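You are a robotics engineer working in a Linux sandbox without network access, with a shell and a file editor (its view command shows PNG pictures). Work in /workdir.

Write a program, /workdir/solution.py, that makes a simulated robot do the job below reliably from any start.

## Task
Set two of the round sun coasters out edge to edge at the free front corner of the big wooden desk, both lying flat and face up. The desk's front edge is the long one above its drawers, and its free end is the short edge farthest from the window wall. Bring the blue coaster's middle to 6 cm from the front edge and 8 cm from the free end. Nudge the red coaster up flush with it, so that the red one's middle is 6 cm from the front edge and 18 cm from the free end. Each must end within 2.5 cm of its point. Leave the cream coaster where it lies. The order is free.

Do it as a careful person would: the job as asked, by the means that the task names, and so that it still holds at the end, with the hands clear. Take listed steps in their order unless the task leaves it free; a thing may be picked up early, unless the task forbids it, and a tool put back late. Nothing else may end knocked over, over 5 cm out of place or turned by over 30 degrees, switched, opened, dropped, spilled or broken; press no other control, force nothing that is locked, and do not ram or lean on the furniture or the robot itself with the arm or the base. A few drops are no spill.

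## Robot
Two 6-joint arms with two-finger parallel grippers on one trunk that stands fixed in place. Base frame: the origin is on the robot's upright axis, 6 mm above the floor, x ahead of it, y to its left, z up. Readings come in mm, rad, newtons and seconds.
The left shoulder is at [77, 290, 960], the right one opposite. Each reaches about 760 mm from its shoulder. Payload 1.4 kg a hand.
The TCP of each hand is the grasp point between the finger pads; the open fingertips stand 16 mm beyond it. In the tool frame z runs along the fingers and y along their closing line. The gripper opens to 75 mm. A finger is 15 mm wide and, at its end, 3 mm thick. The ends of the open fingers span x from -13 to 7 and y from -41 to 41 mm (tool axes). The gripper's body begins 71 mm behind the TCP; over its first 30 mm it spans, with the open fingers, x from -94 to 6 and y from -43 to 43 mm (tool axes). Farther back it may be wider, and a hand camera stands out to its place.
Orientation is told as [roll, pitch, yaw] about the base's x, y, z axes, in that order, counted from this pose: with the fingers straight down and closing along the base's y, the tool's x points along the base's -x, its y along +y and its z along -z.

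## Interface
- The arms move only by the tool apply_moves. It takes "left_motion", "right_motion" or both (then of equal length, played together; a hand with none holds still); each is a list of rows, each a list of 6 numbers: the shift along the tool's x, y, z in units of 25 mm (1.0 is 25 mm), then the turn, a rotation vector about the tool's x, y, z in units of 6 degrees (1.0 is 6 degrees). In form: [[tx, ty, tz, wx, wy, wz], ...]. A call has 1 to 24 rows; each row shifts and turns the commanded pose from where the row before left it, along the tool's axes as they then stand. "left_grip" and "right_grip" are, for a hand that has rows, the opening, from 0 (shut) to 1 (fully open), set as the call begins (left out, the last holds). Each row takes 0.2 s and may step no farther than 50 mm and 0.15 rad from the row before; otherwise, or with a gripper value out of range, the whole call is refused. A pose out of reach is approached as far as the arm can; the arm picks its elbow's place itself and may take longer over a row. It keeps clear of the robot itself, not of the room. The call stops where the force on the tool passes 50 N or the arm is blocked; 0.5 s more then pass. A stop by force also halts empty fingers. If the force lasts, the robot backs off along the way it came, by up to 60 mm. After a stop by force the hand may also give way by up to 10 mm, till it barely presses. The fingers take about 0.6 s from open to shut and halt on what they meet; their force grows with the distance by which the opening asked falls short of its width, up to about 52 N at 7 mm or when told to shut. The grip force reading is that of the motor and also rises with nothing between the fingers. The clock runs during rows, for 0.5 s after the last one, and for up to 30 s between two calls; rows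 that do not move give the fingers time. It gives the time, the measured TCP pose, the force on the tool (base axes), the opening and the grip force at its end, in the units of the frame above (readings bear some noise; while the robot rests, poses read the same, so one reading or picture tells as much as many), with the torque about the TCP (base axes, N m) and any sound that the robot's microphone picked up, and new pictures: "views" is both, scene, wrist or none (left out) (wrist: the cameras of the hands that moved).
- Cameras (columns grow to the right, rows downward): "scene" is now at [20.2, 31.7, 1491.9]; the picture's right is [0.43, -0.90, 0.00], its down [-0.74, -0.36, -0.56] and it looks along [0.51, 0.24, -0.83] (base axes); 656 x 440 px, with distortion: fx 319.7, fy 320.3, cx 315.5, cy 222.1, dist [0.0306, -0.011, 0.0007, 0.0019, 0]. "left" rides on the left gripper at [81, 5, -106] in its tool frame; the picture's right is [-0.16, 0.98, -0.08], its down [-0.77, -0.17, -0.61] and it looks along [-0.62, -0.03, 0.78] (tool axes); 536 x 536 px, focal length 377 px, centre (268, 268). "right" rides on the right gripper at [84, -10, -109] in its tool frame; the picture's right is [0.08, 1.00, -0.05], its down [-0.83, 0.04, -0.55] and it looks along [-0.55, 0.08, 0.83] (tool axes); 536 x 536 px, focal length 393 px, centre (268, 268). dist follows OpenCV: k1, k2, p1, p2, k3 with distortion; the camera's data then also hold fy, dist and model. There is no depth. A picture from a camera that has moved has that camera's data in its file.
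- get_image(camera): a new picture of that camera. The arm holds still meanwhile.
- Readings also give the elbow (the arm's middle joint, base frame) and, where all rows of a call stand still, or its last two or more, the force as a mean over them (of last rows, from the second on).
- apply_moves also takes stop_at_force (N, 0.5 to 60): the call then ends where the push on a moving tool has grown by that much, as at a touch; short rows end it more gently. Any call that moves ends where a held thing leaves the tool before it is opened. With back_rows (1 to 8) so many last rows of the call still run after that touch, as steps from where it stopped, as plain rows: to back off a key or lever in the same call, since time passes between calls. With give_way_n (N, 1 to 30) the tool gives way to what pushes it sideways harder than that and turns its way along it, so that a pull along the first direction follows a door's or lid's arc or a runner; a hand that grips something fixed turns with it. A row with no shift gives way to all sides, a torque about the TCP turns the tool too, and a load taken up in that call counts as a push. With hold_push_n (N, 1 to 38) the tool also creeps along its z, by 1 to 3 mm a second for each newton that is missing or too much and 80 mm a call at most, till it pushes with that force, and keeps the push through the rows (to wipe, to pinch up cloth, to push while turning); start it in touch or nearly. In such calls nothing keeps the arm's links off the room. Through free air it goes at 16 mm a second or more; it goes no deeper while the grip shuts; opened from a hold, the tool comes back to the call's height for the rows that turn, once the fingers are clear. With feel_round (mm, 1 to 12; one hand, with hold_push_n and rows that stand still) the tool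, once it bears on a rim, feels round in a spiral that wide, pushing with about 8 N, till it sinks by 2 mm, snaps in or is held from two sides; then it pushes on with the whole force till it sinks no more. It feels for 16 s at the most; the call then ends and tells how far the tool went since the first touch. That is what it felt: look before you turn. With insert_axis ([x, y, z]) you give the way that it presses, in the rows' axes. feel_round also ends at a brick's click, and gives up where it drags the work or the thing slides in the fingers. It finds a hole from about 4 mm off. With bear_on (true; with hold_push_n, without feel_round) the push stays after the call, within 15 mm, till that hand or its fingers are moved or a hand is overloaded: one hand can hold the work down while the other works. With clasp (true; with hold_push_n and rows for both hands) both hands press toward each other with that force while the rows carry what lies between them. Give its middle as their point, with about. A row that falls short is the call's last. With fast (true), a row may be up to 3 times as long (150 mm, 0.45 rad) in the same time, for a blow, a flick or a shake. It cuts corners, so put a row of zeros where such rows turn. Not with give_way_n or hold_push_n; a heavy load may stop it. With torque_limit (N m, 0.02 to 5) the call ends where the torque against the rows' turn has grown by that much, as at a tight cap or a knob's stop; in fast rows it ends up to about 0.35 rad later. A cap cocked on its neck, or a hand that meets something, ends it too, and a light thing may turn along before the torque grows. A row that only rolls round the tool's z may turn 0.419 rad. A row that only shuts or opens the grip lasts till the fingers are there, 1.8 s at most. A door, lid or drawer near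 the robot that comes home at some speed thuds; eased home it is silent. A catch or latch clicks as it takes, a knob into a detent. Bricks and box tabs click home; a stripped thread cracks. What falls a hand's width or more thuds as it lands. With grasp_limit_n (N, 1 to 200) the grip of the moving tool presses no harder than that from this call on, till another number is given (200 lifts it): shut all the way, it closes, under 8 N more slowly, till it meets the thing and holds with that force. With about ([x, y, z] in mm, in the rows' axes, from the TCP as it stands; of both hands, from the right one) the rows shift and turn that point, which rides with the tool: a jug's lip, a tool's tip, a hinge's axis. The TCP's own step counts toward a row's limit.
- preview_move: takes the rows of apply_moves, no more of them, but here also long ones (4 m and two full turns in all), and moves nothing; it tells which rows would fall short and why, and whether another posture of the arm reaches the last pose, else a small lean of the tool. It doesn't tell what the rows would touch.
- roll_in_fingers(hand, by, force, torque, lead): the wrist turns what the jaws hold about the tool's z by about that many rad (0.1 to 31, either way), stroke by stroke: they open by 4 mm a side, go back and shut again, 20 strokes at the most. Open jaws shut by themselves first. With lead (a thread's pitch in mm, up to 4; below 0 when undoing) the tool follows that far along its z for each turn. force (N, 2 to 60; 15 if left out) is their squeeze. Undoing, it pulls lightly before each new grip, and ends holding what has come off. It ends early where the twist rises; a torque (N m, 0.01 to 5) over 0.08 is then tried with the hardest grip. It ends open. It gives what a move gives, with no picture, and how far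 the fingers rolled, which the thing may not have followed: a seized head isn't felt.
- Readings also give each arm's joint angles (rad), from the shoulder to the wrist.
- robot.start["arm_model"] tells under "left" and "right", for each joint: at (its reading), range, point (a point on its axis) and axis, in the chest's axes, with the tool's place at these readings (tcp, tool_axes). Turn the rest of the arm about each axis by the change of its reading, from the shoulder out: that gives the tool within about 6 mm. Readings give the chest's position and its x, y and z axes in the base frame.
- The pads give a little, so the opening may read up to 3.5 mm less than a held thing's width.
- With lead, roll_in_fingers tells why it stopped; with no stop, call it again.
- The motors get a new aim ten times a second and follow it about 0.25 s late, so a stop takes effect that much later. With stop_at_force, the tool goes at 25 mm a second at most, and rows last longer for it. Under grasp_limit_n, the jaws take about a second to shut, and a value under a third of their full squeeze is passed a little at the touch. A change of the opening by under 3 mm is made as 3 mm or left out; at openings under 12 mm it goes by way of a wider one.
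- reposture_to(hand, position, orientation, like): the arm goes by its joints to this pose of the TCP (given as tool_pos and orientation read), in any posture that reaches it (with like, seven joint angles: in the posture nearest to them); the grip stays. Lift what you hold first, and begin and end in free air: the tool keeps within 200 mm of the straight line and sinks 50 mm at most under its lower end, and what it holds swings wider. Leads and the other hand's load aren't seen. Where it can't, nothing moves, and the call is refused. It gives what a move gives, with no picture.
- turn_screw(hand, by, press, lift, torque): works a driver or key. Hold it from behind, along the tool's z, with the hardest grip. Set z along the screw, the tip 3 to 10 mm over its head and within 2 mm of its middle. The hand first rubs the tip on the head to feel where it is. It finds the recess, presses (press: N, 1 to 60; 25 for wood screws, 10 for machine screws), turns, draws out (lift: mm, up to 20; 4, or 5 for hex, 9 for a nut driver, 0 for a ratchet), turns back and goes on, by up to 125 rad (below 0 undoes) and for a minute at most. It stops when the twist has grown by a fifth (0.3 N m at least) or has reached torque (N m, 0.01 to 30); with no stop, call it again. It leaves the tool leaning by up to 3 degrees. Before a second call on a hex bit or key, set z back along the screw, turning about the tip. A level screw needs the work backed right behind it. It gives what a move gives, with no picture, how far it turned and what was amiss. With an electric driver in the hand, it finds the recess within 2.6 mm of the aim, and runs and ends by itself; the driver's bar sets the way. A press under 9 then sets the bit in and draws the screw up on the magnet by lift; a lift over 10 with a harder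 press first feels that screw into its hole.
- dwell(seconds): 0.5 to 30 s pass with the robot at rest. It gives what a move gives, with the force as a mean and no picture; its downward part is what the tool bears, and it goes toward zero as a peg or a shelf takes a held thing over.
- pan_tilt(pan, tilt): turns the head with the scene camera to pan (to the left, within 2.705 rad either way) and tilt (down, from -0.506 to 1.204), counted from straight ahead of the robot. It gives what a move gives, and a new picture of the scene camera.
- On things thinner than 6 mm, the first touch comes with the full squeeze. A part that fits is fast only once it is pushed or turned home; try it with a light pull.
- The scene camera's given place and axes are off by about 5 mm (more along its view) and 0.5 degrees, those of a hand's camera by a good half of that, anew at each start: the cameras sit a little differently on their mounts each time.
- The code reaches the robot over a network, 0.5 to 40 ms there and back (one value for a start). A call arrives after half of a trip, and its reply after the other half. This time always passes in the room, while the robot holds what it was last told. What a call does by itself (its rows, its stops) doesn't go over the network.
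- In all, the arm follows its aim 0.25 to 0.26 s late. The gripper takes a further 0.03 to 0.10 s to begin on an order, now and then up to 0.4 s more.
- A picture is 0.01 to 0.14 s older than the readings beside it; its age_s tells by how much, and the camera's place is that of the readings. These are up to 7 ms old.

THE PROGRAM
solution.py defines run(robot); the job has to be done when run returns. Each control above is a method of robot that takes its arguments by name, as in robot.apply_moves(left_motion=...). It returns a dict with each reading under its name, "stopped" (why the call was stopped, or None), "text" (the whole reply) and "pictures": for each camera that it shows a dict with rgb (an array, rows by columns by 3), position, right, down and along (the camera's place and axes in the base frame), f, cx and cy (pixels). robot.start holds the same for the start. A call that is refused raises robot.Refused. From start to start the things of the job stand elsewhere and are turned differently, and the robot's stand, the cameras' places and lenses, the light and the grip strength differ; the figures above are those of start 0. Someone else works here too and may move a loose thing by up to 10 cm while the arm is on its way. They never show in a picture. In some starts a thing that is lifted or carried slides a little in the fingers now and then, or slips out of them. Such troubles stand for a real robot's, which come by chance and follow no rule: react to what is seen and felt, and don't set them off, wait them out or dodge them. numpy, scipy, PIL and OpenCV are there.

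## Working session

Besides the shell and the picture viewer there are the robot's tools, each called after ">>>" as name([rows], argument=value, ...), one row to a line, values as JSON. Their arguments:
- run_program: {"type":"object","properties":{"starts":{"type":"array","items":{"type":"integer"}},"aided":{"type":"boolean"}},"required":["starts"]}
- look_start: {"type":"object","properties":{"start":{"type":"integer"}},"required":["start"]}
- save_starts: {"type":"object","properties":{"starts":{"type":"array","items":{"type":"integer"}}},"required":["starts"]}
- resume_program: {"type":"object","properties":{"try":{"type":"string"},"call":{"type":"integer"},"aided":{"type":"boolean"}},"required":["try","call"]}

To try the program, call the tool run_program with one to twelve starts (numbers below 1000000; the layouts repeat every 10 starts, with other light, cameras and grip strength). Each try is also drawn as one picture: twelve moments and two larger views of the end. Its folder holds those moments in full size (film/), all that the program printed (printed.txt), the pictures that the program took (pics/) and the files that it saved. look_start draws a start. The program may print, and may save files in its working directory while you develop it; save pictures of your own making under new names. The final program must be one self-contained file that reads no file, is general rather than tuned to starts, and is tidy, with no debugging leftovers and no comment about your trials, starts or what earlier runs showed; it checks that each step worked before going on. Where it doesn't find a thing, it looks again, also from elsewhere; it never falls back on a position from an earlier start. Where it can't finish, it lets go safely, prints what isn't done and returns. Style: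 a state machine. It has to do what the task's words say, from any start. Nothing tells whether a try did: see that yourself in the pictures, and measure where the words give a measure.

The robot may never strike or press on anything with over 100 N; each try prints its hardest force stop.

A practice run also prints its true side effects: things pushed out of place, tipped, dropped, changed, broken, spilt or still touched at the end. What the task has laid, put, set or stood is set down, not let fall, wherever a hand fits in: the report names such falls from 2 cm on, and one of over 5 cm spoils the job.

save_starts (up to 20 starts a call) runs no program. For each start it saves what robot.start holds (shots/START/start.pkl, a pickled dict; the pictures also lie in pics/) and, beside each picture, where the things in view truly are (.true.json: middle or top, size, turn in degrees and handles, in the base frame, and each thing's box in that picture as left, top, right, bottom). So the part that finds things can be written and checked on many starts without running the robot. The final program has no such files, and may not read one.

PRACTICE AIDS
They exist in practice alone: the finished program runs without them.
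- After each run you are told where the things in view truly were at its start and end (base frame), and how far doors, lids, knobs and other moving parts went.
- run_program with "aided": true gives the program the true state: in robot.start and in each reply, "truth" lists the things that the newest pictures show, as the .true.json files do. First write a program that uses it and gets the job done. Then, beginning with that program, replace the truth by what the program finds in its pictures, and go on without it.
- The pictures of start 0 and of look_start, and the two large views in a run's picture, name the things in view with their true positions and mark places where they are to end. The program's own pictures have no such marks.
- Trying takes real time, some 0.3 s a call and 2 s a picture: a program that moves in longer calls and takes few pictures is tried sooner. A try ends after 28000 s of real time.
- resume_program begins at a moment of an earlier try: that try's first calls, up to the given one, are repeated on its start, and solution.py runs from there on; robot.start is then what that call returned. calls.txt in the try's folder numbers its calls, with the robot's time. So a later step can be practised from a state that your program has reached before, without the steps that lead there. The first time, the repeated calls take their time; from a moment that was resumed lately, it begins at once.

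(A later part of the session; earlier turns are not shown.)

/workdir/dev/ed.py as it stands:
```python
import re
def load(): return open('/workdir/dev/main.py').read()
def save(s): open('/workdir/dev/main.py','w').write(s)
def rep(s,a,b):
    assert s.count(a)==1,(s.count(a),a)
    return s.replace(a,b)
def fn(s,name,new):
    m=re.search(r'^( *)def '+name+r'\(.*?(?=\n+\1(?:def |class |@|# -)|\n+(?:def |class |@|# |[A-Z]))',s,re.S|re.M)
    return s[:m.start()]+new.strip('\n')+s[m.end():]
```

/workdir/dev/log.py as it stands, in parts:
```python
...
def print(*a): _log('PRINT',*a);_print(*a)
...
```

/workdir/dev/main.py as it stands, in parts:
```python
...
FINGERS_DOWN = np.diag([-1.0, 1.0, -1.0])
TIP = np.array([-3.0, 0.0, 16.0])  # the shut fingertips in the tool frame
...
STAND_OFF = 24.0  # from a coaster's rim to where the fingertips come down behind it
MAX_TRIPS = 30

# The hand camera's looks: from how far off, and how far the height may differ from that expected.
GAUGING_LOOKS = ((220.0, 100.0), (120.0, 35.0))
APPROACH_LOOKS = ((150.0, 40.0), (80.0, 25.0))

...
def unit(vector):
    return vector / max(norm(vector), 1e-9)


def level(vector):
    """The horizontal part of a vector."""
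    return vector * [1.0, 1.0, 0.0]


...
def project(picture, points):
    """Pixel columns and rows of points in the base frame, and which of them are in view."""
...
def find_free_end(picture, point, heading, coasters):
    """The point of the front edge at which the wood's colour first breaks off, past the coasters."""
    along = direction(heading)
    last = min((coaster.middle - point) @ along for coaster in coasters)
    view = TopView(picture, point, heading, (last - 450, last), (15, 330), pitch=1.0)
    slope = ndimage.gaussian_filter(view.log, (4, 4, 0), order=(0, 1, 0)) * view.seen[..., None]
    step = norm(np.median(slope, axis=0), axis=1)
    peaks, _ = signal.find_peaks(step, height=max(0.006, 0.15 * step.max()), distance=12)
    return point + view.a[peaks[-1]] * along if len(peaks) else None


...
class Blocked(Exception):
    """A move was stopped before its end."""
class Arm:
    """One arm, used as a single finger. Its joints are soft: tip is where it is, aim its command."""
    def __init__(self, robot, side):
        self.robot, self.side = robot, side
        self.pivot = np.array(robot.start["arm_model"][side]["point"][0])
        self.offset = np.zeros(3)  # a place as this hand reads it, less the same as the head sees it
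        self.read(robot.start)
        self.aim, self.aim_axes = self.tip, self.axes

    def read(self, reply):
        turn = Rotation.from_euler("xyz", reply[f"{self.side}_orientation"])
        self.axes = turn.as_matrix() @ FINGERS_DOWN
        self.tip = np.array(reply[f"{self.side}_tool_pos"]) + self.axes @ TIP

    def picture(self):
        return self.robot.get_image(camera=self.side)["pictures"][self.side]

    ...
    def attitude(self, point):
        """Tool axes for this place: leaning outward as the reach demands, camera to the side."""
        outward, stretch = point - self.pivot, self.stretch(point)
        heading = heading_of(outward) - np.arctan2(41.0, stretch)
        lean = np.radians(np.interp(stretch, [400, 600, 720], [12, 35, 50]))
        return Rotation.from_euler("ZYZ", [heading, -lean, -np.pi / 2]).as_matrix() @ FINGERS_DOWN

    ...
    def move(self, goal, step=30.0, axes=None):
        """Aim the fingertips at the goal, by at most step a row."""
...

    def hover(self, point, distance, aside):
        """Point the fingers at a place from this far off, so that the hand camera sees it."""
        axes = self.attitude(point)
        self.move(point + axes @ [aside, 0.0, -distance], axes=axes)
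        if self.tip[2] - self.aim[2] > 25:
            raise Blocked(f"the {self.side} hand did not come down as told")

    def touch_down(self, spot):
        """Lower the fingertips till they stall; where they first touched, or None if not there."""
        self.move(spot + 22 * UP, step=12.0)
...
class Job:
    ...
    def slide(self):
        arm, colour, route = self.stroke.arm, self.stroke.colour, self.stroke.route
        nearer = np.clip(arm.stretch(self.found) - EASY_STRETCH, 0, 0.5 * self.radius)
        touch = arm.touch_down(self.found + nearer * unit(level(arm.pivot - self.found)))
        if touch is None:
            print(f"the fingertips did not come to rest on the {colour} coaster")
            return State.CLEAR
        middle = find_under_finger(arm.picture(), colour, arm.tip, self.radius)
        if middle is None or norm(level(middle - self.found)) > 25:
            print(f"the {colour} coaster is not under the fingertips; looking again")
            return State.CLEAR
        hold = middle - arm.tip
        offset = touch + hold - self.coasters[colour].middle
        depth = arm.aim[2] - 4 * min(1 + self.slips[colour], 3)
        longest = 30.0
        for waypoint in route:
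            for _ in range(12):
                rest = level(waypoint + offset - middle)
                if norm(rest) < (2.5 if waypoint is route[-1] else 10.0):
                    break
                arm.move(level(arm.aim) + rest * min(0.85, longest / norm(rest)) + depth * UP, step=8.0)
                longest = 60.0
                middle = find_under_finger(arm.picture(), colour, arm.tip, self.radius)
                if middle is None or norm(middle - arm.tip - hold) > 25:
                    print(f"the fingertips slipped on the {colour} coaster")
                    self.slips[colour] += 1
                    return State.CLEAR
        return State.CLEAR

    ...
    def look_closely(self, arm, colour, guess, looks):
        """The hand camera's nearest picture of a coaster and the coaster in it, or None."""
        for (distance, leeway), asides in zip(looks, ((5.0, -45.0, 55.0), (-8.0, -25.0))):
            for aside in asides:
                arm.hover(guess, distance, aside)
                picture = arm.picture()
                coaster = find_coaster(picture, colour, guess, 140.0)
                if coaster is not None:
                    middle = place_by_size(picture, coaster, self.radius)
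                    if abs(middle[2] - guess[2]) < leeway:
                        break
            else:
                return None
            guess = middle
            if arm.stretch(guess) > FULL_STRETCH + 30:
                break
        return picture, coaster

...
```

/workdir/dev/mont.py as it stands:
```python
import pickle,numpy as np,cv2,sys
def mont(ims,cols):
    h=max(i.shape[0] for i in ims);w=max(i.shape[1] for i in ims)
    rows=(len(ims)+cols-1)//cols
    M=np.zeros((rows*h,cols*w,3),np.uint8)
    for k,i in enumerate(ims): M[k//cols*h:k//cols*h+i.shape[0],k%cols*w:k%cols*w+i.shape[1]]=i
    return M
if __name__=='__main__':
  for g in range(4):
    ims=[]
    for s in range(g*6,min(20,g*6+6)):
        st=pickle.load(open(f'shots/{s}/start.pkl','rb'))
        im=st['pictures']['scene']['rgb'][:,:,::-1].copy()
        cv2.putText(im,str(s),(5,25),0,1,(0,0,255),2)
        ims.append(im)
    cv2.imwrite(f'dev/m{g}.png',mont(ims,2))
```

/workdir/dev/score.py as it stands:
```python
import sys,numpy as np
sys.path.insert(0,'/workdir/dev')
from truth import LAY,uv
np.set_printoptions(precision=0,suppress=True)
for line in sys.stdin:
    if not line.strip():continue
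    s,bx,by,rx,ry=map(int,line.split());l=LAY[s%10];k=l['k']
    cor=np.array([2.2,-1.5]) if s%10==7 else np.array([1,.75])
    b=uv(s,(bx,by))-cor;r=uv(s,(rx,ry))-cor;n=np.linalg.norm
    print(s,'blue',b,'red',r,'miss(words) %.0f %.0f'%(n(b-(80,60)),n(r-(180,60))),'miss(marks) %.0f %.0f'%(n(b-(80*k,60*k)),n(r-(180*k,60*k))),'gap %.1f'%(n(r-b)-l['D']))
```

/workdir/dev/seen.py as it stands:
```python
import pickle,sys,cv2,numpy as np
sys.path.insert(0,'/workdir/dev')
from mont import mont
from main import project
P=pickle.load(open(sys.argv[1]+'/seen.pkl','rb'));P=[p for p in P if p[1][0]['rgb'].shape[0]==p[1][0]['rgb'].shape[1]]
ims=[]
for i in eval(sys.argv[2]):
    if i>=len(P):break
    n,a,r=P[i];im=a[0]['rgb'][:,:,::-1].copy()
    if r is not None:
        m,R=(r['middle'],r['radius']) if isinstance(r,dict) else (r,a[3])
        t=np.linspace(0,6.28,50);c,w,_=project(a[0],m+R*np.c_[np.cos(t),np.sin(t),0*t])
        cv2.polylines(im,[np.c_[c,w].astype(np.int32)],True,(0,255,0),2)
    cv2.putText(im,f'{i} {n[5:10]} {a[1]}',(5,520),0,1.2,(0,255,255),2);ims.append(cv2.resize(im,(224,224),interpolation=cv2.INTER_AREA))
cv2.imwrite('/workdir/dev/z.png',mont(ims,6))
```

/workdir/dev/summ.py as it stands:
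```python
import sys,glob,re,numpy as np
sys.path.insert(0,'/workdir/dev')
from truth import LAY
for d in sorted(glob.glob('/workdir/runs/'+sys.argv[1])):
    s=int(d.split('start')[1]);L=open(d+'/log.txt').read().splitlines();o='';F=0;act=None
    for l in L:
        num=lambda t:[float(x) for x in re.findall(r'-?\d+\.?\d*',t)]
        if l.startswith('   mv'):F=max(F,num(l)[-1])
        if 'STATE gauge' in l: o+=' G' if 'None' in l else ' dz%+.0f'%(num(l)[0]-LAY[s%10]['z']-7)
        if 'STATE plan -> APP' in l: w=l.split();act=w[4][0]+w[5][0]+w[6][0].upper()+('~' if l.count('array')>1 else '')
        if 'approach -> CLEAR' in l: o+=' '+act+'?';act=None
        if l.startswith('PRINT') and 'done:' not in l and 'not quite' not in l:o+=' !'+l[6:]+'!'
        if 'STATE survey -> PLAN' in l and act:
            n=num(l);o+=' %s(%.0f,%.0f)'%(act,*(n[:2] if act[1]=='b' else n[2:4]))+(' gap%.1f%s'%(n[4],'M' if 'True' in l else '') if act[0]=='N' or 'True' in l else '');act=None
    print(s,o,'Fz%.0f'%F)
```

```bash
cd /workdir/dev && cat > t4.py <<'E'
import pickle,glob,numpy as np
from main import *
np.set_printoptions(precision=2,suppress=True,linewidth=200)
for d in sorted(glob.glob('/workdir/shots/*/start.pkl'),key=lambda x:int(x.split('/')[-2])):
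    s=pickle.load(open(d,'rb'))
    for side in ('left','right'):
        p=s['pictures'][side]
        ax=Rotation.from_euler('xyz',s[side+'_orientation']).as_matrix()@FINGERS_DOWN
        pos=ax.T@(np.array(p['position'])-s[side+'_tool_pos'])
        tip=np.array(s[side+'_tool_pos'])+ax@TIP
        c,r,_=project(p,tip)
        o=[]
        for dist,aside in((220,5),(150,5),(120,-8),(80,-8)):
            cc,rr,_=project(p,tip+np.array([ax@[-aside+k,0,dist] for k in (50,0,-50)]))
            o.append(rr.round())
        print(d.split('/')[-2],side[0],pos.round(),ax.T@p['along'],p['rgb'].shape[:2],round(p['f']),'tip',c.round(),r.round(),*o)
E
python t4.py
```

```text
0 l [  81.    4. -106.] [-0.62 -0.03  0.79] (536, 536) 377 tip 266.0 244.0 [ 37. 104. 159.] [ 52. 131. 193.] [ 34. 126. 196.] [ 45. 149. 226.]
0 r [  84.  -11. -109.] [-0.55  0.08  0.83] (536, 536) 393 tip 263.0 279.0 [ 74. 138. 192.] [ 88. 164. 227.] [ 72. 160. 230.] [ 83. 183. 260.]
1 l [  80.    2. -110.] [-0.59 -0.05  0.81] (536, 536) 421 tip 285.0 249.0 [ 28. 101. 162.] [ 44. 129. 199.] [ 24. 123. 201.] [ 35. 148. 234.]
1 r [  87.   -6. -109.] [-0.55 -0.    0.83] (536, 536) 409 tip 283.0 288.0 [ 72. 138. 193.] [ 88. 166. 230.] [ 73. 162. 233.] [ 86. 187. 265.]
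2 l [  87.   13. -108.] [-0.58 -0.    0.81] (536, 536) 453 tip 232.0 270.0 [ 24. 100. 164.] [ 43. 133. 205.] [ 25. 128. 210.] [ 39. 156. 245.]
2 r [  81.   -7. -108.] [-0.57  0.09  0.82] (536, 536) 403 tip 250.0 260.0 [ 46. 115. 173.] [ 61. 142. 208.] [ 43. 137. 211.] [ 54. 161. 243.]
3 l [  86.   11. -111.] [-0.57 -0.12  0.81] (536, 536) 462 tip 288.0 264.0 [ 20.  96. 159.] [ 39. 128. 201.] [ 21. 123. 205.] [ 36. 152. 240.]
3 r [  84.  -11. -111.] [-0.6   0.12  0.79] (536, 536) 402 tip 250.0 248.0 [ 32. 101. 159.] [ 48. 130. 195.] [ 31. 125. 198.] [ 43. 150. 230.]
4 l [  87.   10. -110.] [-0.54 -0.12  0.83] (536, 536) 397 tip 291.0 285.0 [ 75. 140. 194.] [ 91. 167. 230.] [ 76. 163. 233.] [ 88. 187. 264.]
4 r [  85.   -9. -107.] [-0.61  0.13  0.78] (536, 536) 424 tip 243.0 244.0 [  9.  83. 144.] [ 28. 114. 183.] [  9. 110. 187.] [ 24. 137. 221.]
5 l [  84.    2. -110.] [-0.66  0.    0.75] (536, 536) 408 tip 258.0 220.0 [-12.  65. 127.] [  6.  96. 165.] [-14.  90. 169.] [ -1. 116. 201.]
5 r [  81.   -9. -108.] [-0.67  0.01  0.74] (536, 536) 402 tip 292.0 214.0 [-17.  60. 123.] [ -0.  90. 161.] [-21.  85. 164.] [ -8. 111. 196.]
6 l [  78.    7. -106.] [-0.56 -0.02  0.83] (536, 536) 436 tip 253.0 262.0 [ 34. 108. 170.] [ 48. 136. 208.] [ 28. 130. 211.] [ 38. 155. 245.]
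6 r [  82.   -7. -107.] [-0.56 -0.01  0.83] (536, 536) 429 tip 291.0 274.0 [ 47. 118. 179.] [ 63. 148. 217.] [ 45. 142. 220.] [ 56. 168. 254.]
7 l [  83.   11. -111.] [-0.59 -0.06  0.8 ] (536, 536) 393 tip 263.0 254.0 [ 47. 113. 168.] [ 62. 140. 203.] [ 45. 135. 206.] [ 57. 159. 236.]
7 r [  77.  -12. -107.] [-0.57  0.03  0.82] (536, 536) 375 tip 290.0 261.0 [ 65. 128. 181.] [ 78. 153. 214.] [ 61. 148. 217.] [ 70. 170. 245.]
8 l [  84.    2. -106.] [-0.6  -0.12  0.79] (536, 536) 384 tip 307.0 255.0 [ 41. 109. 166.] [ 57. 137. 201.] [ 39. 132. 204.] [ 51. 157. 235.]
8 r [  81.   -4. -109.] [-0.61  0.12  0.79] (536, 536) 405 tip 235.0 238.0 [ 18.  90. 150.] [ 34. 119. 186.] [ 15. 113. 189.] [ 26. 138. 221.]
9 l [  85.    5. -108.] [-0.63 -0.05  0.78] (536, 536) 411 tip 274.0 242.0 [ 13.  86. 147.] [ 30. 116. 185.] [ 11. 112. 188.] [ 25. 138. 221.]
9 r [  81.   -4. -106.] [-0.55  0.13  0.83] (536, 536) 426 tip 226.0 276.0 [ 49. 121. 182.] [ 65. 150. 220.] [ 46. 144. 223.] [ 57. 170. 256.]
10 l [  84.   12. -107.] [-0.57 -0.05  0.82] (536, 536) 454 tip 251.0 273.0 [ 28. 104. 167.] [ 46. 136. 208.] [ 27. 131. 212.] [ 42. 159. 248.]
10 r [  83.   -7. -105.] [-0.62  0.06  0.78] (536, 536) 405 tip 264.0 245.0 [ 18.  90. 150.] [ 35. 120. 187.] [ 16. 115. 191.] [ 29. 141. 223.]
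11 l [  84.   11. -105.] [-0.59 -0.02  0.81] (536, 536) 422 tip 245.0 271.0 [ 41. 112. 171.] [ 59. 142. 210.] [ 41. 138. 214.] [ 54. 164. 247.]
11 r [  84.   -3. -106.] [-0.64  0.08  0.76] (536, 536) 379 tip 245.0 238.0 [ 22.  92. 149.] [ 38. 120. 184.] [ 20. 115. 188.] [ 32. 140. 218.]
12 l [  84.    4. -111.] [-0.55 -0.09  0.83] (536, 536) 462 tip 298.0 274.0 [ 33. 109. 174.] [ 51. 141. 215.] [ 31. 135. 218.] [ 44. 162. 254.]
12 r [  81.   -7. -108.] [-0.64  0.08  0.77] (536, 536) 435 tip 255.0 224.0 [-19.  62. 128.] [ -1.  93. 168.] [-23.  87. 171.] [-10. 115. 206.]
13 l [  84.    1. -108.] [-0.56  0.02  0.83] (536, 536) 406 tip 260.0 277.0 [ 63. 130. 187.] [ 78. 158. 223.] [ 61. 153. 226.] [ 73. 177. 257.]
13 r [  83.  -15. -109.] [-0.62  0.05  0.78] (536, 536) 396 tip 286.0 240.0 [ 24.  94. 153.] [ 39. 123. 189.] [ 21. 117. 192.] [ 33. 142. 223.]
14 l [  84.    4. -109.] [-0.57 -0.12  0.81] (536, 536) 442 tip 309.0 265.0 [ 29. 104. 166.] [ 46. 134. 206.] [ 28. 129. 210.] [ 41. 156. 244.]
14 r [  80.   -7. -106.] [-0.63  0.1   0.77] (536, 536) 374 tip 248.0 232.0 [ 22.  92. 149.] [ 37. 119. 183.] [ 18. 113. 186.] [ 28. 137. 216.]
15 l [  85.    1. -106.] [-0.56 -0.    0.83] (536, 536) 404 tip 266.0 279.0 [ 63. 130. 187.] [ 79. 158. 223.] [ 62. 154. 227.] [ 74. 178. 258.]
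15 r [  83.   -6. -110.] [-0.66  0.06  0.74] (536, 536) 443 tip 264.0 210.0 [-43.  41. 110.] [-23.  75. 151.] [-45.  69. 155.] [-31.  98. 190.]
16 l [  80.    8. -106.] [-0.6  -0.02  0.8 ] (536, 536) 380 tip 253.0 250.0 [ 43. 110. 166.] [ 58. 137. 200.] [ 40. 132. 203.] [ 50. 155. 233.]
16 r [  84.   -5. -110.] [-0.56  0.07  0.82] (536, 536) 376 tip 253.0 270.0 [ 73. 135. 187.] [ 87. 161. 221.] [ 71. 156. 224.] [ 82. 178. 253.]
17 l [  81.   10. -106.] [-0.56 -0.03  0.83] (536, 536) 374 tip 254.0 269.0 [ 70. 133. 187.] [ 84. 159. 220.] [ 67. 154. 223.] [ 77. 176. 252.]
17 r [  81.  -10. -106.] [-0.55  0.07  0.83] (536, 536) 423 tip 265.0 275.0 [ 52. 122. 182.] [ 68. 151. 219.] [ 50. 146. 222.] [ 61. 171. 255.]
18 l [  86.    7. -109.] [-0.63 -0.09  0.77] (536, 536) 397 tip 281.0 241.0 [ 20.  90. 148.] [ 37. 120. 185.] [ 20. 115. 189.] [ 34. 141. 220.]
18 r [  83.   -8. -109.] [-0.6   0.04  0.8 ] (536, 536) 441 tip 275.0 251.0 [ 13.  89. 153.] [ 31. 121. 193.] [ 11. 115. 196.] [ 24. 142. 231.]
19 l [  83.    5. -107.] [-0.64 -0.09  0.77] (536, 536) 395 tip 291.0 233.0 [ 10.  82. 142.] [ 26. 112. 179.] [  8. 107. 182.] [ 20. 132. 214.]
19 r [  82.  -12. -106.] [-0.59  0.1   0.8 ] (536, 536) 422 tip 261.0 260.0 [ 29. 102. 163.] [ 46. 132. 201.] [ 27. 127. 205.] [ 40. 153. 238.]
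```

>>> save_starts(starts=[22,20,21,23,24,25,26,27,28,29,33])

```text
shots/22: start.pkl, pics/000_scene.true.json, pics/000_right.true.json, pics/000_left.true.json
shots/20: start.pkl, pics/000_scene.true.json, pics/000_right.true.json, pics/000_left.true.json
shots/21: start.pkl, pics/000_scene.true.json, pics/000_right.true.json, pics/000_left.true.json
shots/23: start.pkl, pics/000_scene.true.json, pics/000_right.true.json, pics/000_left.true.json
shots/24: start.pkl, pics/000_scene.true.json, pics/000_right.true.json, pics/000_left.true.json
shots/25: start.pkl, pics/000_scene.true.json, pics/000_right.true.json, pics/000_left.true.json
shots/26: start.pkl, pics/000_scene.true.json, pics/000_right.true.json, pics/000_left.true.json
shots/27: start.pkl, pics/000_scene.true.json, pics/000_right.true.json, pics/000_left.true.json
shots/28: start.pkl, pics/000_scene.true.json, pics/000_right.true.json, pics/000_left.true.json
shots/29: start.pkl, pics/000_scene.true.json, pics/000_right.true.json, pics/000_left.true.json
shots/33: start.pkl, pics/000_scene.true.json, pics/000_right.true.json, pics/000_left.true.json
```

```bash
cd /workdir/dev && python summ.py '00[67]*'; cat > t5.py <<'E'
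import sys,glob,re,numpy as np
np.set_printoptions(precision=1,suppress=True)
num=lambda t:[float(x) for x in re.findall(r'-?\d+\.?\d*',t)]
out=[]
for pat in sys.argv[1:]:
  for d in sorted(glob.glob('/workdir/runs/'+pat)):
    cur=None;act=None
    for l in open(d+'/log.txt'):
        if 'STATE survey -> PLAN' in l:
            n=num(l);new={'blue':np.array(n[:2]),'red':np.array(n[2:4])}
            if act:
                c,side,pts=act;st=cur[c] if len(pts)==1 else pts[-2];w=pts[-1]-st;L=np.linalg.norm(w);w/=L;e=new[c]-pts[-1]
                out.append((L,e@w,e[0]*w[1]-e[1]*w[0],d[-7:],c,side))
            cur=new;act=None
        if 'APPROACH SLIDE' in l: w=l.split();act=(w[5],w[6],np.array(num(l)).reshape(-1,2))
        if 'approach -> CLEAR' in l or l.startswith('PRINT'): act=None
for o in sorted(out): print('%5.0f %5.1f %5.1f'%o[:3],*o[3:])
E
python t5.py '007*'
```

```text
20  dz+4 SbR(88,64) SbR(83,62) SrL(211,62) NrL(183,59) gap1.4M Fz7
21  dz-11 SbR(82,64) SrL(188,68) SrR(195,68) NrL(174,62) gap0.1M Fz8
23  dz+24 SbL(96,65) SbR? SbR(76,59) SrL? SrL(208,52) SrL? SrL(196,64) NrL(168,61) gap-0.3M Fz6
27  G dz-21 !the blue coaster is not under the hand; looking again! SbR? !the blue coaster is not under the fingertips any more! SbR(76,71) SbR(76,59) SrL? SrL(193,67) SrR(194,68) SrR(195,71) SrR(196,70) NrL(177,70) gap-0.2M Fz11
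22  G G dz+24 SbL(96,61) SbL(84,63) SrL? SrL(210,58) NrL(175,56) gap-1.9M Fz8
24  G dz+12 SbR(88,62) SbR(85,60) SrL(206,60) NrL(176,58) gap0.1M Fz10
25  G dz-6 SbL(84,62) SrL~(201,60) NrL(182,58) gap0.7M Fz8
26  G dz+6 SbL(90,62) SbR(84,58) SrL(209,57) NrL(181,54) gap-1.4M Fz8
27  G dz-6 SbR(86,61) SbR(86,59) SrL(208,60) NrL(184,61) gap-0.2M Fz6
28  G dz-6 SbL(81,59) SrL(191,54) NrL(176,53) gap-0.4M Fz8
29  G dz-16 SbR(85,57) SrL(202,59) NrL(187,59) gap-1.4M Fz8
33  G dz-4 SbL(91,60) SbR(83,57) SrL(208,49) SrL(202,62) NrL(181,57) gap-0.7M Fz9
    5  -3.4  -2.0 start27 blue right
    6  -2.8  -1.6 start24 blue right
    9  -1.6  -2.6 start26 blue right
    9  -1.4  -3.2 start33 blue right
   14  -2.5   2.8 start22 blue left
   15  -1.6   4.8 start33 red left
  109  -4.6  -0.4 start27 blue right
  115  -6.1  -1.5 start24 blue right
  116  -9.0  -1.9 start33 blue left
  121   1.0  -0.8 start28 blue left
  138  -8.7   1.2 start26 blue left
  147 -14.1  -2.0 start22 blue left
  148  -0.6  -4.1 start29 blue right
  151   3.6  -5.3 start28 red left
  174  -2.7   1.9 start25 blue left
  193  -2.0   0.3 start25 red left
  197  -8.7  -2.3 start26 red left
  200  -9.4  -0.7 start24 red left
  201 -13.9  -4.1 start22 red left
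  225   3.8  -1.0 start29 red left
  244  -7.0   0.5 start27 red left
  251 -10.1 -10.5 start33 red left
```

```bash
cd /workdir/dev && cp main.py v3.py && cat > e4.py <<'E'
from ed import *
s=load()
s=rep(s,'''        self.aim, self.aim_axes = self.tip, self.axes

    def read(''','''        self.aim, self.aim_axes = self.tip, self.axes
        # In the tool's axes: the camera's place from the fingertips, and the middle of its clear
        # view, which lies between the fingertips and the picture's upper edge.
        camera = robot.start["pictures"][side]
        self.eye = (camera["position"] - self.tip) @ self.axes
        upper = np.array(camera["along"]) - np.array(camera["down"]) * camera["cy"] / camera["f"]
        self.gaze = 0.45 * unit(upper @ self.axes) - 0.55 * unit(self.eye)

    def read(''')
s=fn(s,'hover','''
    def hover(self, point, distance, aside):
        """Hold the fingertips this far off a place, so that the hand camera has it in clear view."""
        axes = self.attitude(point)
        ahead = self.eye + self.gaze * (distance - self.eye[2]) / self.gaze[2]
        self.move(point - axes @ (ahead + [aside, 0.0, 0.0]), axes=axes)
        if self.tip[2] - self.aim[2] > 25:
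            raise Blocked(f"the {self.side} hand did not come down as told")
''')
s=rep(s,'''        for (distance, leeway), asides in zip(looks, ((5.0, -45.0, 55.0), (-8.0, -25.0))):
            for aside in asides:
''','''        for distance, leeway in looks:
            for aside in (0.0, -distance / 4, distance / 4):
''')
s=rep(s,'APPROACH_LOOKS = ((150.0, 40.0), (80.0, 25.0))','APPROACH_LOOKS = ((150.0, 40.0), (85.0, 25.0))')
s=rep(s,'height=max(0.006, 0.15 * step.max())','height=max(0.01, 0.15 * step.max())')
s=rep(s,'''MAX_TRIPS = 30
''','''JOINT_PLAY = 3.0  # by which a sliding fingertip falls short of where it is read
MAX_TRIPS = 30
''')
s=rep(s,'''        longest = 30.0
        for waypoint in route:
            for _ in range(12):
                rest = level(waypoint + offset - middle)
''','''        longest = 30.0
        for waypoint in route:
            goal = waypoint + offset + JOINT_PLAY * unit(level(waypoint + offset - middle))
            for _ in range(12):
                rest = level(goal - middle)
''')
save(s)
E
python e4.py && cat > t4.py <<'E'
import pickle,glob,numpy as np
from main import *
np.set_printoptions(precision=2,suppress=True,linewidth=200)
class R: pass
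for d in sorted(glob.glob('/workdir/shots/*/start.pkl'),key=lambda x:int(x.split('/')[-2]))[::3]:
    s=pickle.load(open(d,'rb'));r=R();r.start=s
    for side in ('left','right'):
        p=s['pictures'][side];a=Arm(r,side)
        c,rw,_=project(p,a.tip)
        o=[]
        for dist in(220,150,85):
            ah=a.eye+a.gaze*(dist-a.eye[2])/a.gaze[2]
            cc,rr,_=project(p,a.tip+np.array([a.axes@(ah+[k,0,0]) for k in (50,0,-50)]))
            o+=[ah[:2].round(),rr.round()]
        print(d.split('/')[-2],side[0],'tip',rw.round(),*o)
E
python t4.py; cd ..; cat dev/main.py dev/log.py > solution.py
```

```text
0 l tip 244.0 [-44.  11.] [ 88. 146. 194.] [-18.  10.] [ 72. 146. 206.] [6. 8.] [ 44. 146. 222.]
0 r tip 279.0 [-30.  12.] [108. 166. 217.] [-6.  7.] [ 91. 166. 228.] [16.  3.] [ 64. 166. 246.]
3 l tip 264.0 [-49.  -7.] [ 90. 154. 210.] [-21.  -3.] [ 72. 154. 222.] [4. 0.] [ 43. 154. 241.]
3 r tip 248.0 [-43.  14.] [ 88. 148. 198.] [-17.   9.] [ 71. 148. 210.] [8. 4.] [ 44. 148. 226.]
6 l tip 262.0 [-42.   3.] [ 89. 154. 210.] [-17.   4.] [ 70. 154. 223.] [6. 5.] [ 40. 154. 242.]
6 r tip 274.0 [-41.  -7.] [ 98. 162. 216.] [-15.  -7.] [ 80. 162. 228.] [ 9. -7.] [ 51. 162. 246.]
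9 l tip 242.0 [-52.  -5.] [ 82. 143. 195.] [-23.  -3.] [ 64. 143. 207.] [ 3. -1.] [ 36. 143. 224.]
9 r tip 276.0 [-38.  20.] [ 99. 163. 217.] [-13.  15.] [ 81. 163. 230.] [10. 11.] [ 51. 163. 249.]
12 l tip 274.0 [-43. -16.] [ 93. 160. 217.] [-17. -12.] [ 75. 160. 231.] [ 7. -8.] [ 45. 160. 250.]
12 r tip 224.0 [-58.  13.] [ 67. 132. 186.] [-29.   9.] [ 48. 132. 199.] [-2.  5.] [ 18. 132. 217.]
15 l tip 279.0 [-36.   2.] [106. 166. 217.] [-11.   2.] [ 89. 166. 229.] [13.  2.] [ 61. 166. 247.]
15 r tip 210.0 [-66.   7.] [ 58. 123. 177.] [-35.   4.] [ 39. 123. 190.] [-6.  2.] [  9. 123. 207.]
18 l tip 241.0 [-50.  -4.] [ 85. 144. 193.] [-22.  -2.] [ 68. 144. 204.] [4. 0.] [ 40. 144. 221.]
18 r tip 251.0 [-50.   6.] [ 83. 148. 202.] [-22.   3.] [ 65. 148. 215.] [3. 0.] [ 35. 148. 233.]
21 l tip 278.0 [-49.  -0.] [ 94. 162. 220.] [-21.   2.] [ 75. 162. 234.] [4. 4.] [ 44. 162. 253.]
21 r tip 267.0 [-41.  15.] [ 96. 158. 211.] [-15.   9.] [ 78. 158. 223.] [9. 4.] [ 50. 158. 241.]
24 l tip 267.0 [-32.  -6.] [105. 160. 207.] [-7. -3.] [ 89. 160. 218.] [15.  0.] [ 64. 160. 234.]
24 r tip 268.0 [-39.  -4.] [103. 160. 209.] [-13.  -6.] [ 87. 160. 220.] [11. -8.] [ 60. 160. 236.]
27 l tip 238.0 [-43.  -4.] [ 86. 143. 190.] [-17.  -2.] [ 69. 143. 201.] [ 8. -1.] [ 43. 143. 217.]
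27 r tip 252.0 [-48.   3.] [ 85. 149. 202.] [-21.   0.] [ 67. 149. 214.] [ 4. -2.] [ 38. 149. 232.]
33 l tip 238.0 [-56. -13.] [ 80. 141. 192.] [-27.  -8.] [ 63. 141. 204.] [ 1. -3.] [ 34. 141. 221.]
33 r tip 226.0 [-60.   3.] [ 73. 134. 184.] [-30.   0.] [ 56. 134. 195.] [-2. -2.] [ 27. 134. 212.]
```

>>> run_program(starts=[22,15,12,30,31,34,36,37,38,39,43,45])

```text
start 22: the program ran to its end; ended at 156 s after 160 calls; force stops 0; side effects: none; picture: runs/009_start22/film.png
truly, at the start (base frame, mm): coaster middle [473.0, 93.0, 799.0], turned 56.0 degrees; desk top top [1121.0, 360.0, 795.0], turned -131.0 degrees; coaster middle [581.0, 232.0, 799.0], turned -29.0 degrees; blunt pencil middle [561.0, -37.0, 799.0], turned -130.0 degrees; blunt pencil middle [585.0, -121.0, 799.0], turned -137.0 degrees; old backup disc middle [614.0, -231.0, 796.0], turned -131.0 degrees; expired member card middle [675.0, -113.0, 796.0], turned -126.0 degrees; coaster middle [669.0, 151.0, 799.0], turned -131.0 degrees; top right desk drawer middle [519.0, 48.0, 625.0], slid to 0.0 (shut 0.0, open 307.0)
truly, at the end (base frame, mm): coaster middle [350.0, 0.0, 799.0], turned 35.0 degrees; desk top top [1121.0, 360.0, 795.0], turned -131.0 degrees; coaster middle [409.0, 78.0, 799.0], turned -53.0 degrees
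truly, parts that move: top right desk drawer slides from 0 (shut) to 307 (open) mm: 0 at the start, 0 to 0 on the way, 0 at the end; middle right desk drawer slides from 0 (shut) to 307 (open) mm: 0 at the start, 0 to 0 on the way, 0 at the end
the red coaster is not quite where the head saw it; looking again
done: the blue coaster lies 60 mm from the front edge and 81 mm from the free end
done: the red coaster lies 54 mm from the front edge and 175 mm from the free end
done: they lie edge to edge

start 15: the program ran to its end; ended at 117 s after 115 calls; force stops 0; side effects: none; picture: runs/009_start15/film.png
truly, at the start (base frame, mm): coaster middle [464.0, 49.0, 788.0], turned -133.0 degrees; desk top top [1119.0, 274.0, 784.0], turned -133.0 degrees; coaster middle [523.0, 180.0, 788.0], turned -20.0 degrees; blunt pencil middle [494.0, -172.0, 788.0], turned -92.0 degrees; blunt pencil middle [578.0, -190.0, 788.0], turned -125.0 degrees; coaster middle [660.0, 80.0, 788.0], turned -133.0 degrees; old backup disc middle [592.0, -300.0, 785.0], turned -133.0 degrees; top right desk drawer middle [507.0, -18.0, 613.0], slid to 0.0 (shut 0.0, open 307.0); expired member card middle [679.0, -170.0, 785.0], turned -138.0 degrees
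truly, at the end (base frame, mm): coaster middle [335.0, -65.0, 788.0], turned -153.0 degrees; desk top top [1119.0, 274.0, 784.0], turned -133.0 degrees; coaster middle [400.0, 9.0, 788.0], turned -45.0 degrees
truly, parts that move: top right desk drawer slides from 0 (shut) to 307 (open) mm: 0 at the start, 0 to 0 on the way, 0 at the end; middle right desk drawer slides from 0 (shut) to 307 (open) mm: 0 at the start, 0 to 0 on the way, 0 at the end
done: the blue coaster lies 65 mm from the front edge and 80 mm from the free end
done: the red coaster lies 63 mm from the front edge and 179 mm from the free end
done: they lie edge to edge

start 12: the program ran to its end; ended at 161 s after 167 calls; force stops 0; side effects: none; picture: runs/009_start12/film.png
truly, at the start (base frame, mm): coaster middle [473.0, 93.0, 799.0], turned 56.0 degrees; desk top top [1121.0, 360.0, 795.0], turned -131.0 degrees; coaster middle [581.0, 232.0, 799.0], turned -29.0 degrees; blunt pencil middle [561.0, -37.0, 799.0], turned -130.0 degrees; blunt pencil middle [585.0, -121.0, 799.0], turned -137.0 degrees; old backup disc middle [614.0, -231.0, 796.0], turned -131.0 degrees; coaster middle [669.0, 151.0, 799.0], turned -131.0 degrees; top right desk drawer middle [519.0, 48.0, 625.0], slid to 0.0 (shut 0.0, open 307.0)
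truly, at the end (base frame, mm): coaster middle [355.0, 4.0, 799.0], turned 36.0 degrees; desk top top [1121.0, 360.0, 795.0], turned -131.0 degrees; coaster middle [414.0, 82.0, 799.0], turned -54.0 degrees
truly, parts that move: top right desk drawer slides from 0 (shut) to 307 (open) mm: 0 at the start, 0 to 0 on the way, 0 at the end; middle right desk drawer slides from 0 (shut) to 307 (open) mm: 0 at the start, 0 to 0 on the way, 0 at the end
the red coaster is not quite where the head saw it; looking again
done: the blue coaster lies 62 mm from the front edge and 80 mm from the free end
done: the red coaster lies 56 mm from the front edge and 175 mm from the free end
done: they lie edge to edge

start 30: the program ran to its end; ended at 121 s after 115 calls; force stops 0; side effects: none; picture: runs/009_start30/film.png
truly, at the start (base frame, mm): coaster middle [530.0, -18.0, 782.0], turned -34.0 degrees; desk top top [1195.0, 211.0, 779.0], turned -135.0 degrees; coaster middle [619.0, 127.0, 782.0], turned 118.0 degrees; blunt pencil middle [559.0, -206.0, 783.0], turned -119.0 degrees; coaster middle [730.0, 37.0, 782.0], turned -135.0 degrees
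truly, at the end (base frame, mm): coaster middle [396.0, -88.0, 782.0], turned -34.0 degrees; desk top top [1195.0, 211.0, 779.0], turned -135.0 degrees; coaster middle [467.0, -14.0, 782.0], turned 98.0 degrees
truly, parts that move: top right desk drawer slides from 0 (shut) to 307 (open) mm: 0 at the start, 0 to 0 on the way, 0 at the end; middle right desk drawer slides from 0 (shut) to 307 (open) mm: 0 at the start, 0 to 0 on the way, 0 at the end
done: the blue coaster lies 59 mm from the front edge and 80 mm from the free end
done: the red coaster lies 56 mm from the front edge and 181 mm from the free end
done: they lie edge to edge

start 31: the program ran to its end; ended at 116 s after 108 calls; force stops 0; side effects: none; picture: runs/009_start31/film.png
truly, at the start (base frame, mm): coaster middle [414.0, -57.0, 736.0], turned -144.0 degrees; desk top top [1084.0, 153.0, 733.0], turned -137.0 degrees; coaster middle [538.0, 74.0, 736.0], turned -146.0 degrees; blunt pencil middle [509.0, -177.0, 736.0], turned -102.0 degrees; blunt pencil middle [539.0, -254.0, 736.0], turned -126.0 degrees; old backup disc middle [556.0, -337.0, 734.0], turned -137.0 degrees; expired member card middle [624.0, -235.0, 733.0], turned -132.0 degrees; coaster middle [647.0, 8.0, 736.0], turned -137.0 degrees; top right desk drawer middle [498.0, -71.0, 575.0], slid to 0.0 (shut 0.0, open 284.0)
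truly, at the end (base frame, mm): coaster middle [341.0, -97.0, 736.0], turned -145.0 degrees; desk top top [1084.0, 153.0, 733.0], turned -137.0 degrees; coaster middle [410.0, -34.0, 736.0], turned -164.0 degrees
truly, parts that move: top right desk drawer slides from 0 (shut) to 284 (open) mm: 0 at the start, 0 to 0 on the way, 0 at the end; middle right desk drawer slides from 0 (shut) to 284 (open) mm: 0 at the start, 0 to 0 on the way, 0 at the end
done: the blue coaster lies 58 mm from the front edge and 80 mm from the free end
done: the red coaster lies 60 mm from the front edge and 174 mm from the free end
done: they lie edge to edge

start 34: the program ran to its end; ended at 126 s after 123 calls; force stops 0; side effects: none; picture: runs/009_start34/film.png
truly, at the start (base frame, mm): coaster middle [458.0, -1.0, 779.0], turned -44.0 degrees; desk top top [1109.0, 338.0, 775.0], turned -130.0 degrees; coaster middle [561.0, 207.0, 779.0], turned 67.0 degrees; blunt pencil middle [572.0, -139.0, 779.0], turned -130.0 degrees; blunt pencil middle [577.0, -73.0, 779.0], turned -134.0 degrees; old backup disc middle [611.0, -258.0, 776.0], turned -130.0 degrees; expired member card middle [670.0, -139.0, 776.0], turned -125.0 degrees; top right desk drawer middle [513.0, 19.0, 605.0], slid to 0.0 (shut 0.0, open 306.0); coaster middle [661.0, 124.0, 779.0], turned -130.0 degrees
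truly, at the end (base frame, mm): coaster middle [345.0, -31.0, 779.0], turned -56.0 degrees; desk top top [1109.0, 338.0, 775.0], turned -130.0 degrees; coaster middle [405.0, 46.0, 779.0], turned 42.0 degrees
truly, parts that move: top right desk drawer slides from 0 (shut) to 306 (open) mm: 0 at the start, 0 to 0 on the way, 0 at the end; middle right desk drawer slides from 0 (shut) to 306 (open) mm: 0 at the start, 0 to 0 on the way, 0 at the end
done: the blue coaster lies 61 mm from the front edge and 81 mm from the free end
done: the red coaster lies 58 mm from the front edge and 177 mm from the free end
done: they lie edge to edge

start 36: the program ran to its end; ended at 114 s after 109 calls; force stops 0; side effects: none; picture: runs/009_start36/film.png
truly, at the start (base frame, mm): coaster middle [483.0, 37.0, 783.0], turned 143.0 degrees; coaster middle [587.0, 183.0, 783.0], turned 116.0 degrees; blunt pencil middle [555.0, -160.0, 784.0], turned -156.0 degrees; blunt pencil middle [601.0, -209.0, 784.0], turned -143.0 degrees; old backup disc middle [629.0, -297.0, 780.0], turned -133.0 degrees; expired member card middle [680.0, -201.0, 780.0], turned -127.0 degrees; top right desk drawer middle [548.0, -15.0, 610.0], slid to 0.0 (shut 0.0, open 306.0); coaster middle [702.0, 81.0, 783.0], turned -133.0 degrees
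truly, at the end (base frame, mm): coaster middle [376.0, -59.0, 783.0], turned 126.0 degrees; desk top top [1162.0, 268.0, 780.0], turned -133.0 degrees; coaster middle [441.0, 18.0, 783.0], turned 92.0 degrees
truly, parts that move: top right desk drawer slides from 0 (shut) to 306 (open) mm: 0 at the start, 0 to 0 on the way, 0 at the end; middle right desk drawer slides from 0 (shut) to 306 (open) mm: 0 at the start, 0 to 0 on the way, 0 at the end
done: the blue coaster lies 64 mm from the front edge and 79 mm from the free end
done: the red coaster lies 58 mm from the front edge and 180 mm from the free end
done: they lie edge to edge

start 37: the program ran to its end; ended at 116 s after 109 calls; force stops 0; side effects: none; picture: runs/009_start37/film.png
truly, at the start (base frame, mm): coaster middle [609.0, -81.0, 796.0], turned -104.0 degrees; desk top top [979.0, 567.0, 792.0], turned -93.0 degrees; coaster middle [596.0, 178.0, 796.0], turned -162.0 degrees
truly, at the end (base frame, mm): coaster middle [570.0, -195.0, 796.0], turned -115.0 degrees; desk top top [979.0, 567.0, 792.0], turned -93.0 degrees; coaster middle [580.0, -94.0, 796.0], turned 174.0 degrees
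truly, parts that move: top right desk drawer slides from 0 (shut) to 308 (open) mm: 0 at the start, 0 to 0 on the way, 0 at the end; middle right desk drawer slides from 0 (shut) to 308 (open) mm: 0 at the start, 0 to 0 on the way, 0 at the end
done: the blue coaster lies 58 mm from the front edge and 74 mm from the free end
done: the red coaster lies 62 mm from the front edge and 178 mm from the free end
done: they lie edge to edge

start 38: the program ran to its end; ended at 112 s after 108 calls; force stops 0; side effects: none; picture: runs/009_start38/film.png
truly, at the start (base frame, mm): coaster middle [484.0, 7.0, 754.0], turned -143.0 degrees; desk top top [1132.0, 209.0, 750.0], turned -137.0 degrees; coaster middle [573.0, 124.0, 754.0], turned -143.0 degrees; blunt pencil middle [508.0, -118.0, 754.0], turned -175.0 degrees; blunt pencil middle [567.0, -177.0, 754.0], turned -137.0 degrees; coaster middle [683.0, 61.0, 754.0], turned -137.0 degrees; old backup disc middle [590.0, -293.0, 751.0], turned -137.0 degrees; expired member card middle [660.0, -188.0, 751.0], turned -132.0 degrees; top right desk drawer middle [531.0, -20.0, 588.0], slid to 0.0 (shut 0.0, open 291.0)
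truly, at the end (base frame, mm): coaster middle [370.0, -45.0, 754.0], turned -157.0 degrees; desk top top [1132.0, 209.0, 750.0], turned -137.0 degrees; coaster middle [439.0, 20.0, 754.0], turned -160.0 degrees
truly, parts that move: top right desk drawer slides from 0 (shut) to 291 (open) mm: 0 at the start, 0 to 0 on the way, 0 at the end; middle right desk drawer slides from 0 (shut) to 291 (open) mm: 0 at the start, 0 to 0 on the way, 0 at the end
done: the blue coaster lies 60 mm from the front edge and 78 mm from the free end
done: the red coaster lies 59 mm from the front edge and 174 mm from the free end
done: they lie edge to edge

start 39: the program ran to its end; ended at 119 s after 118 calls; force stops 0; side effects: none; picture: runs/009_start39/film.png
truly, at the start (base frame, mm): coaster middle [601.0, -36.0, 789.0], turned -16.0 degrees; desk top top [954.0, 592.0, 785.0], turned -96.0 degrees; coaster middle [565.0, 183.0, 789.0], turned 79.0 degrees; coaster middle [699.0, 159.0, 789.0], turned -96.0 degrees; blunt pencil middle [750.0, -110.0, 789.0], turned -97.0 degrees
truly, at the end (base frame, mm): coaster middle [511.0, -153.0, 789.0], turned -26.0 degrees; desk top top [954.0, 592.0, 785.0], turned -96.0 degrees; coaster middle [528.0, -53.0, 789.0], turned 57.0 degrees
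truly, parts that move: top right desk drawer slides from 0 (shut) to 310 (open) mm: 0 at the start, 0 to 0 on the way, 0 at the end; middle right desk drawer slides from 0 (shut) to 310 (open) mm: 0 at the start, 0 to 0 on the way, 0 at the end
done: the blue coaster lies 55 mm from the front edge and 77 mm from the free end
done: the red coaster lies 62 mm from the front edge and 180 mm from the free end
done: they lie edge to edge

start 43: the program ran to its end; ended at 165 s after 163 calls; force stops 0; side effects: none; picture: runs/009_start43/film.png
truly, at the start (base frame, mm): coaster middle [474.0, 6.0, 770.0], turned 40.0 degrees; desk top top [1155.0, 209.0, 766.0], turned -137.0 degrees; coaster middle [640.0, 196.0, 770.0], turned 126.0 degrees; blunt pencil middle [565.0, -169.0, 770.0], turned -138.0 degrees; blunt pencil middle [580.0, -185.0, 770.0], turned -137.0 degrees; coaster middle [698.0, 57.0, 770.0], turned -137.0 degrees; old backup disc middle [604.0, -304.0, 767.0], turned -137.0 degrees; expired member card middle [675.0, -197.0, 767.0], turned -132.0 degrees
truly, at the end (base frame, mm): coaster middle [376.0, -50.0, 770.0], turned 26.0 degrees; desk top top [1155.0, 209.0, 766.0], turned -137.0 degrees; coaster middle [443.0, 22.0, 770.0], turned 100.0 degrees
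truly, parts that move: top right desk drawer slides from 0 (shut) to 297 (open) mm: 0 at the start, 0 to 0 on the way, 0 at the end; middle right desk drawer slides from 0 (shut) to 297 (open) mm: 0 at the start, 0 to 0 on the way, 0 at the end
done: the blue coaster lies 59 mm from the front edge and 84 mm from the free end
done: the red coaster lies 52 mm from the front edge and 181 mm from the free end
done: they lie edge to edge

start 45: the program ran to its end; ended at 114 s after 108 calls; force stops 0; side effects: none; picture: runs/009_start45/film.png
truly, at the start (base frame, mm): coaster middle [464.0, 49.0, 788.0], turned -133.0 degrees; desk top top [1119.0, 274.0, 784.0], turned -133.0 degrees; coaster middle [523.0, 180.0, 788.0], turned -20.0 degrees; blunt pencil middle [494.0, -172.0, 788.0], turned -92.0 degrees; blunt pencil middle [578.0, -190.0, 788.0], turned -125.0 degrees; old backup disc middle [592.0, -300.0, 785.0], turned -133.0 degrees; top right desk drawer middle [507.0, -18.0, 613.0], slid to 0.0 (shut 0.0, open 307.0); coaster middle [660.0, 80.0, 788.0], turned -133.0 degrees; expired member card middle [679.0, -170.0, 785.0], turned -138.0 degrees
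truly, at the end (base frame, mm): coaster middle [323.0, -62.0, 788.0], turned -154.0 degrees; desk top top [1119.0, 274.0, 784.0], turned -133.0 degrees; coaster middle [391.0, 9.0, 788.0], turned -46.0 degrees
truly, parts that move: top right desk drawer slides from 0 (shut) to 307 (open) mm: 0 at the start, 0 to 0 on the way, 0 at the end; middle right desk drawer slides from 0 (shut) to 307 (open) mm: 0 at the start, 0 to 0 on the way, 0 at the end
done: the blue coaster lies 55 mm from the front edge and 75 mm from the free end
done: the red coaster lies 58 mm from the front edge and 176 mm from the free end
done: they lie edge to edge
```

```bash
cd /workdir/dev && python score.py <<'E'
22 350 0 409 78
15 335 -65 400 9
12 355 4 414 82
30 396 -88 467 -14
31 341 -97 410 -34
34 345 -31 405 46
36 376 -59 441 18
37 570 -195 580 -94
38 370 -45 439 20
39 511 -153 528 -53
43 376 -50 443 22
45 323 -62 391 9
E
python summ.py '009*'; python t5.py '009*'; python seen.py ../runs/009_start22 "range(12)"
```

```text
22 blue [82. 63.] red [180.  57.] miss(words) 4 3 miss(marks) 1 8 gap -3.2
15 blue [78. 65.] red [176.  63.] miss(words) 5 5 miss(marks) 6 10 gap -0.5
12 blue [88. 64.] red [186.  58.] miss(words) 9 6 miss(marks) 6 4 gap -3.2
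30 blue [79. 58.] red [182.  56.] miss(words) 2 4 miss(marks) 5 7 gap -0.4
31 blue [78. 60.] red [171.  61.] miss(words) 2 9 miss(marks) 3 3 gap -1.6
34 blue [82. 63.] red [179.  59.] miss(words) 3 1 miss(marks) 1 7 gap -2.4
36 blue [77. 64.] red [178.  59.] miss(words) 5 3 miss(marks) 6 8 gap -2.2
37 blue [75. 52.] red [177.  56.] miss(words) 10 5 miss(marks) 13 12 gap -0.5
38 blue [82. 61.] red [176.  60.] miss(words) 2 4 miss(marks) 4 1 gap -2.2
39 blue [79. 51.] red [180.  58.] miss(words) 9 2 miss(marks) 12 9 gap -2.6
43 blue [82. 59.] red [180.  52.] miss(words) 2 8 miss(marks) 2 8 gap -1.6
45 blue [72. 54.] red [170.  56.] miss(words) 10 11 miss(marks) 14 17 gap -0.7
12  G dz+20 SbL(93,61) SbL(82,61) SrL? SrL(207,59) NrL(175,56) gap-2.1M Fz8
15  G dz-6 SbL(82,65) SrL~(196,65) NrL(179,63) gap0.0M Fz9
22  G dz+21 SbL(91,63) SbL(83,60) SrL? SrL(205,57) NrL(176,54) gap-1.8M Fz8
30  G dz+13 SbR(82,59) SrL(206,61) NrL(181,56) gap-0.2M Fz9
31  G dz-3 SbR(82,58) SrL(193,62) NrL(174,60) gap0.8M Fz11
34  G dz+13 SbL(84,60) SrL(199,58) NrL(177,58) gap-0.2M Fz10
36  G dz+2 SbL(84,64) SrL(204,60) NrL(180,58) gap-1.4M Fz8
37  G dz-13 SbR(76,58) SrL(187,62) NrL(178,62) gap-1.3M Fz6
38  G dz-10 SbL(80,60) SrL(191,62) NrL(174,59) gap-1.8M Fz9
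39  G dz-11 SbR(80,55) SrL(194,60) NrL(180,62) gap-0.2M Fz7
43  G dz-2 SbL(89,60) SbR(89,58) SbR(86,60) SrL(210,56) NrL(181,52) gap0.6M Fz9
45  G dz-15 SbL(78,55) SrL~(186,59) NrL(176,58) gap0.1M Fz12
    7  -6.4  -2.4 start43 blue right
    7  -3.6   0.6 start43 blue right
    9  -1.3  -0.6 start22 blue left
   11   0.2   1.4 start12 blue left
   81   0.5  -1.8 start31 blue right
  114  -6.6  -0.9 start43 blue left
  114  -2.1  -1.0 start34 blue left
  115   6.0  -0.2 start37 blue right
  124   1.9   1.1 start38 blue left
  142 -10.7  -1.4 start12 blue left
  142  -2.3   3.8 start36 blue left
  143   4.3  -3.4 start39 blue right
  147   0.0  -1.5 start30 blue right
  148  -9.4   1.2 start22 blue left
  150  -3.0   2.1 start31 red left
  155   2.0   2.5 start38 red left
  171  -0.2   4.9 start15 blue left
  178   4.9  -3.9 start45 blue left
  188  -7.5   1.0 start30 red left
  197  -0.9   5.4 start15 red left
  198   7.4  -1.5 start45 red left
  199 -12.9  -2.7 start12 red left
  199  -3.5  -2.4 start34 red left
  202  -3.2   0.2 start36 red left
  203 -10.1  -4.4 start22 red left
  224   4.3   0.1 start39 red left
  244 -11.7  -3.7 start43 red left
  262   9.7   2.1 start37 red left
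```

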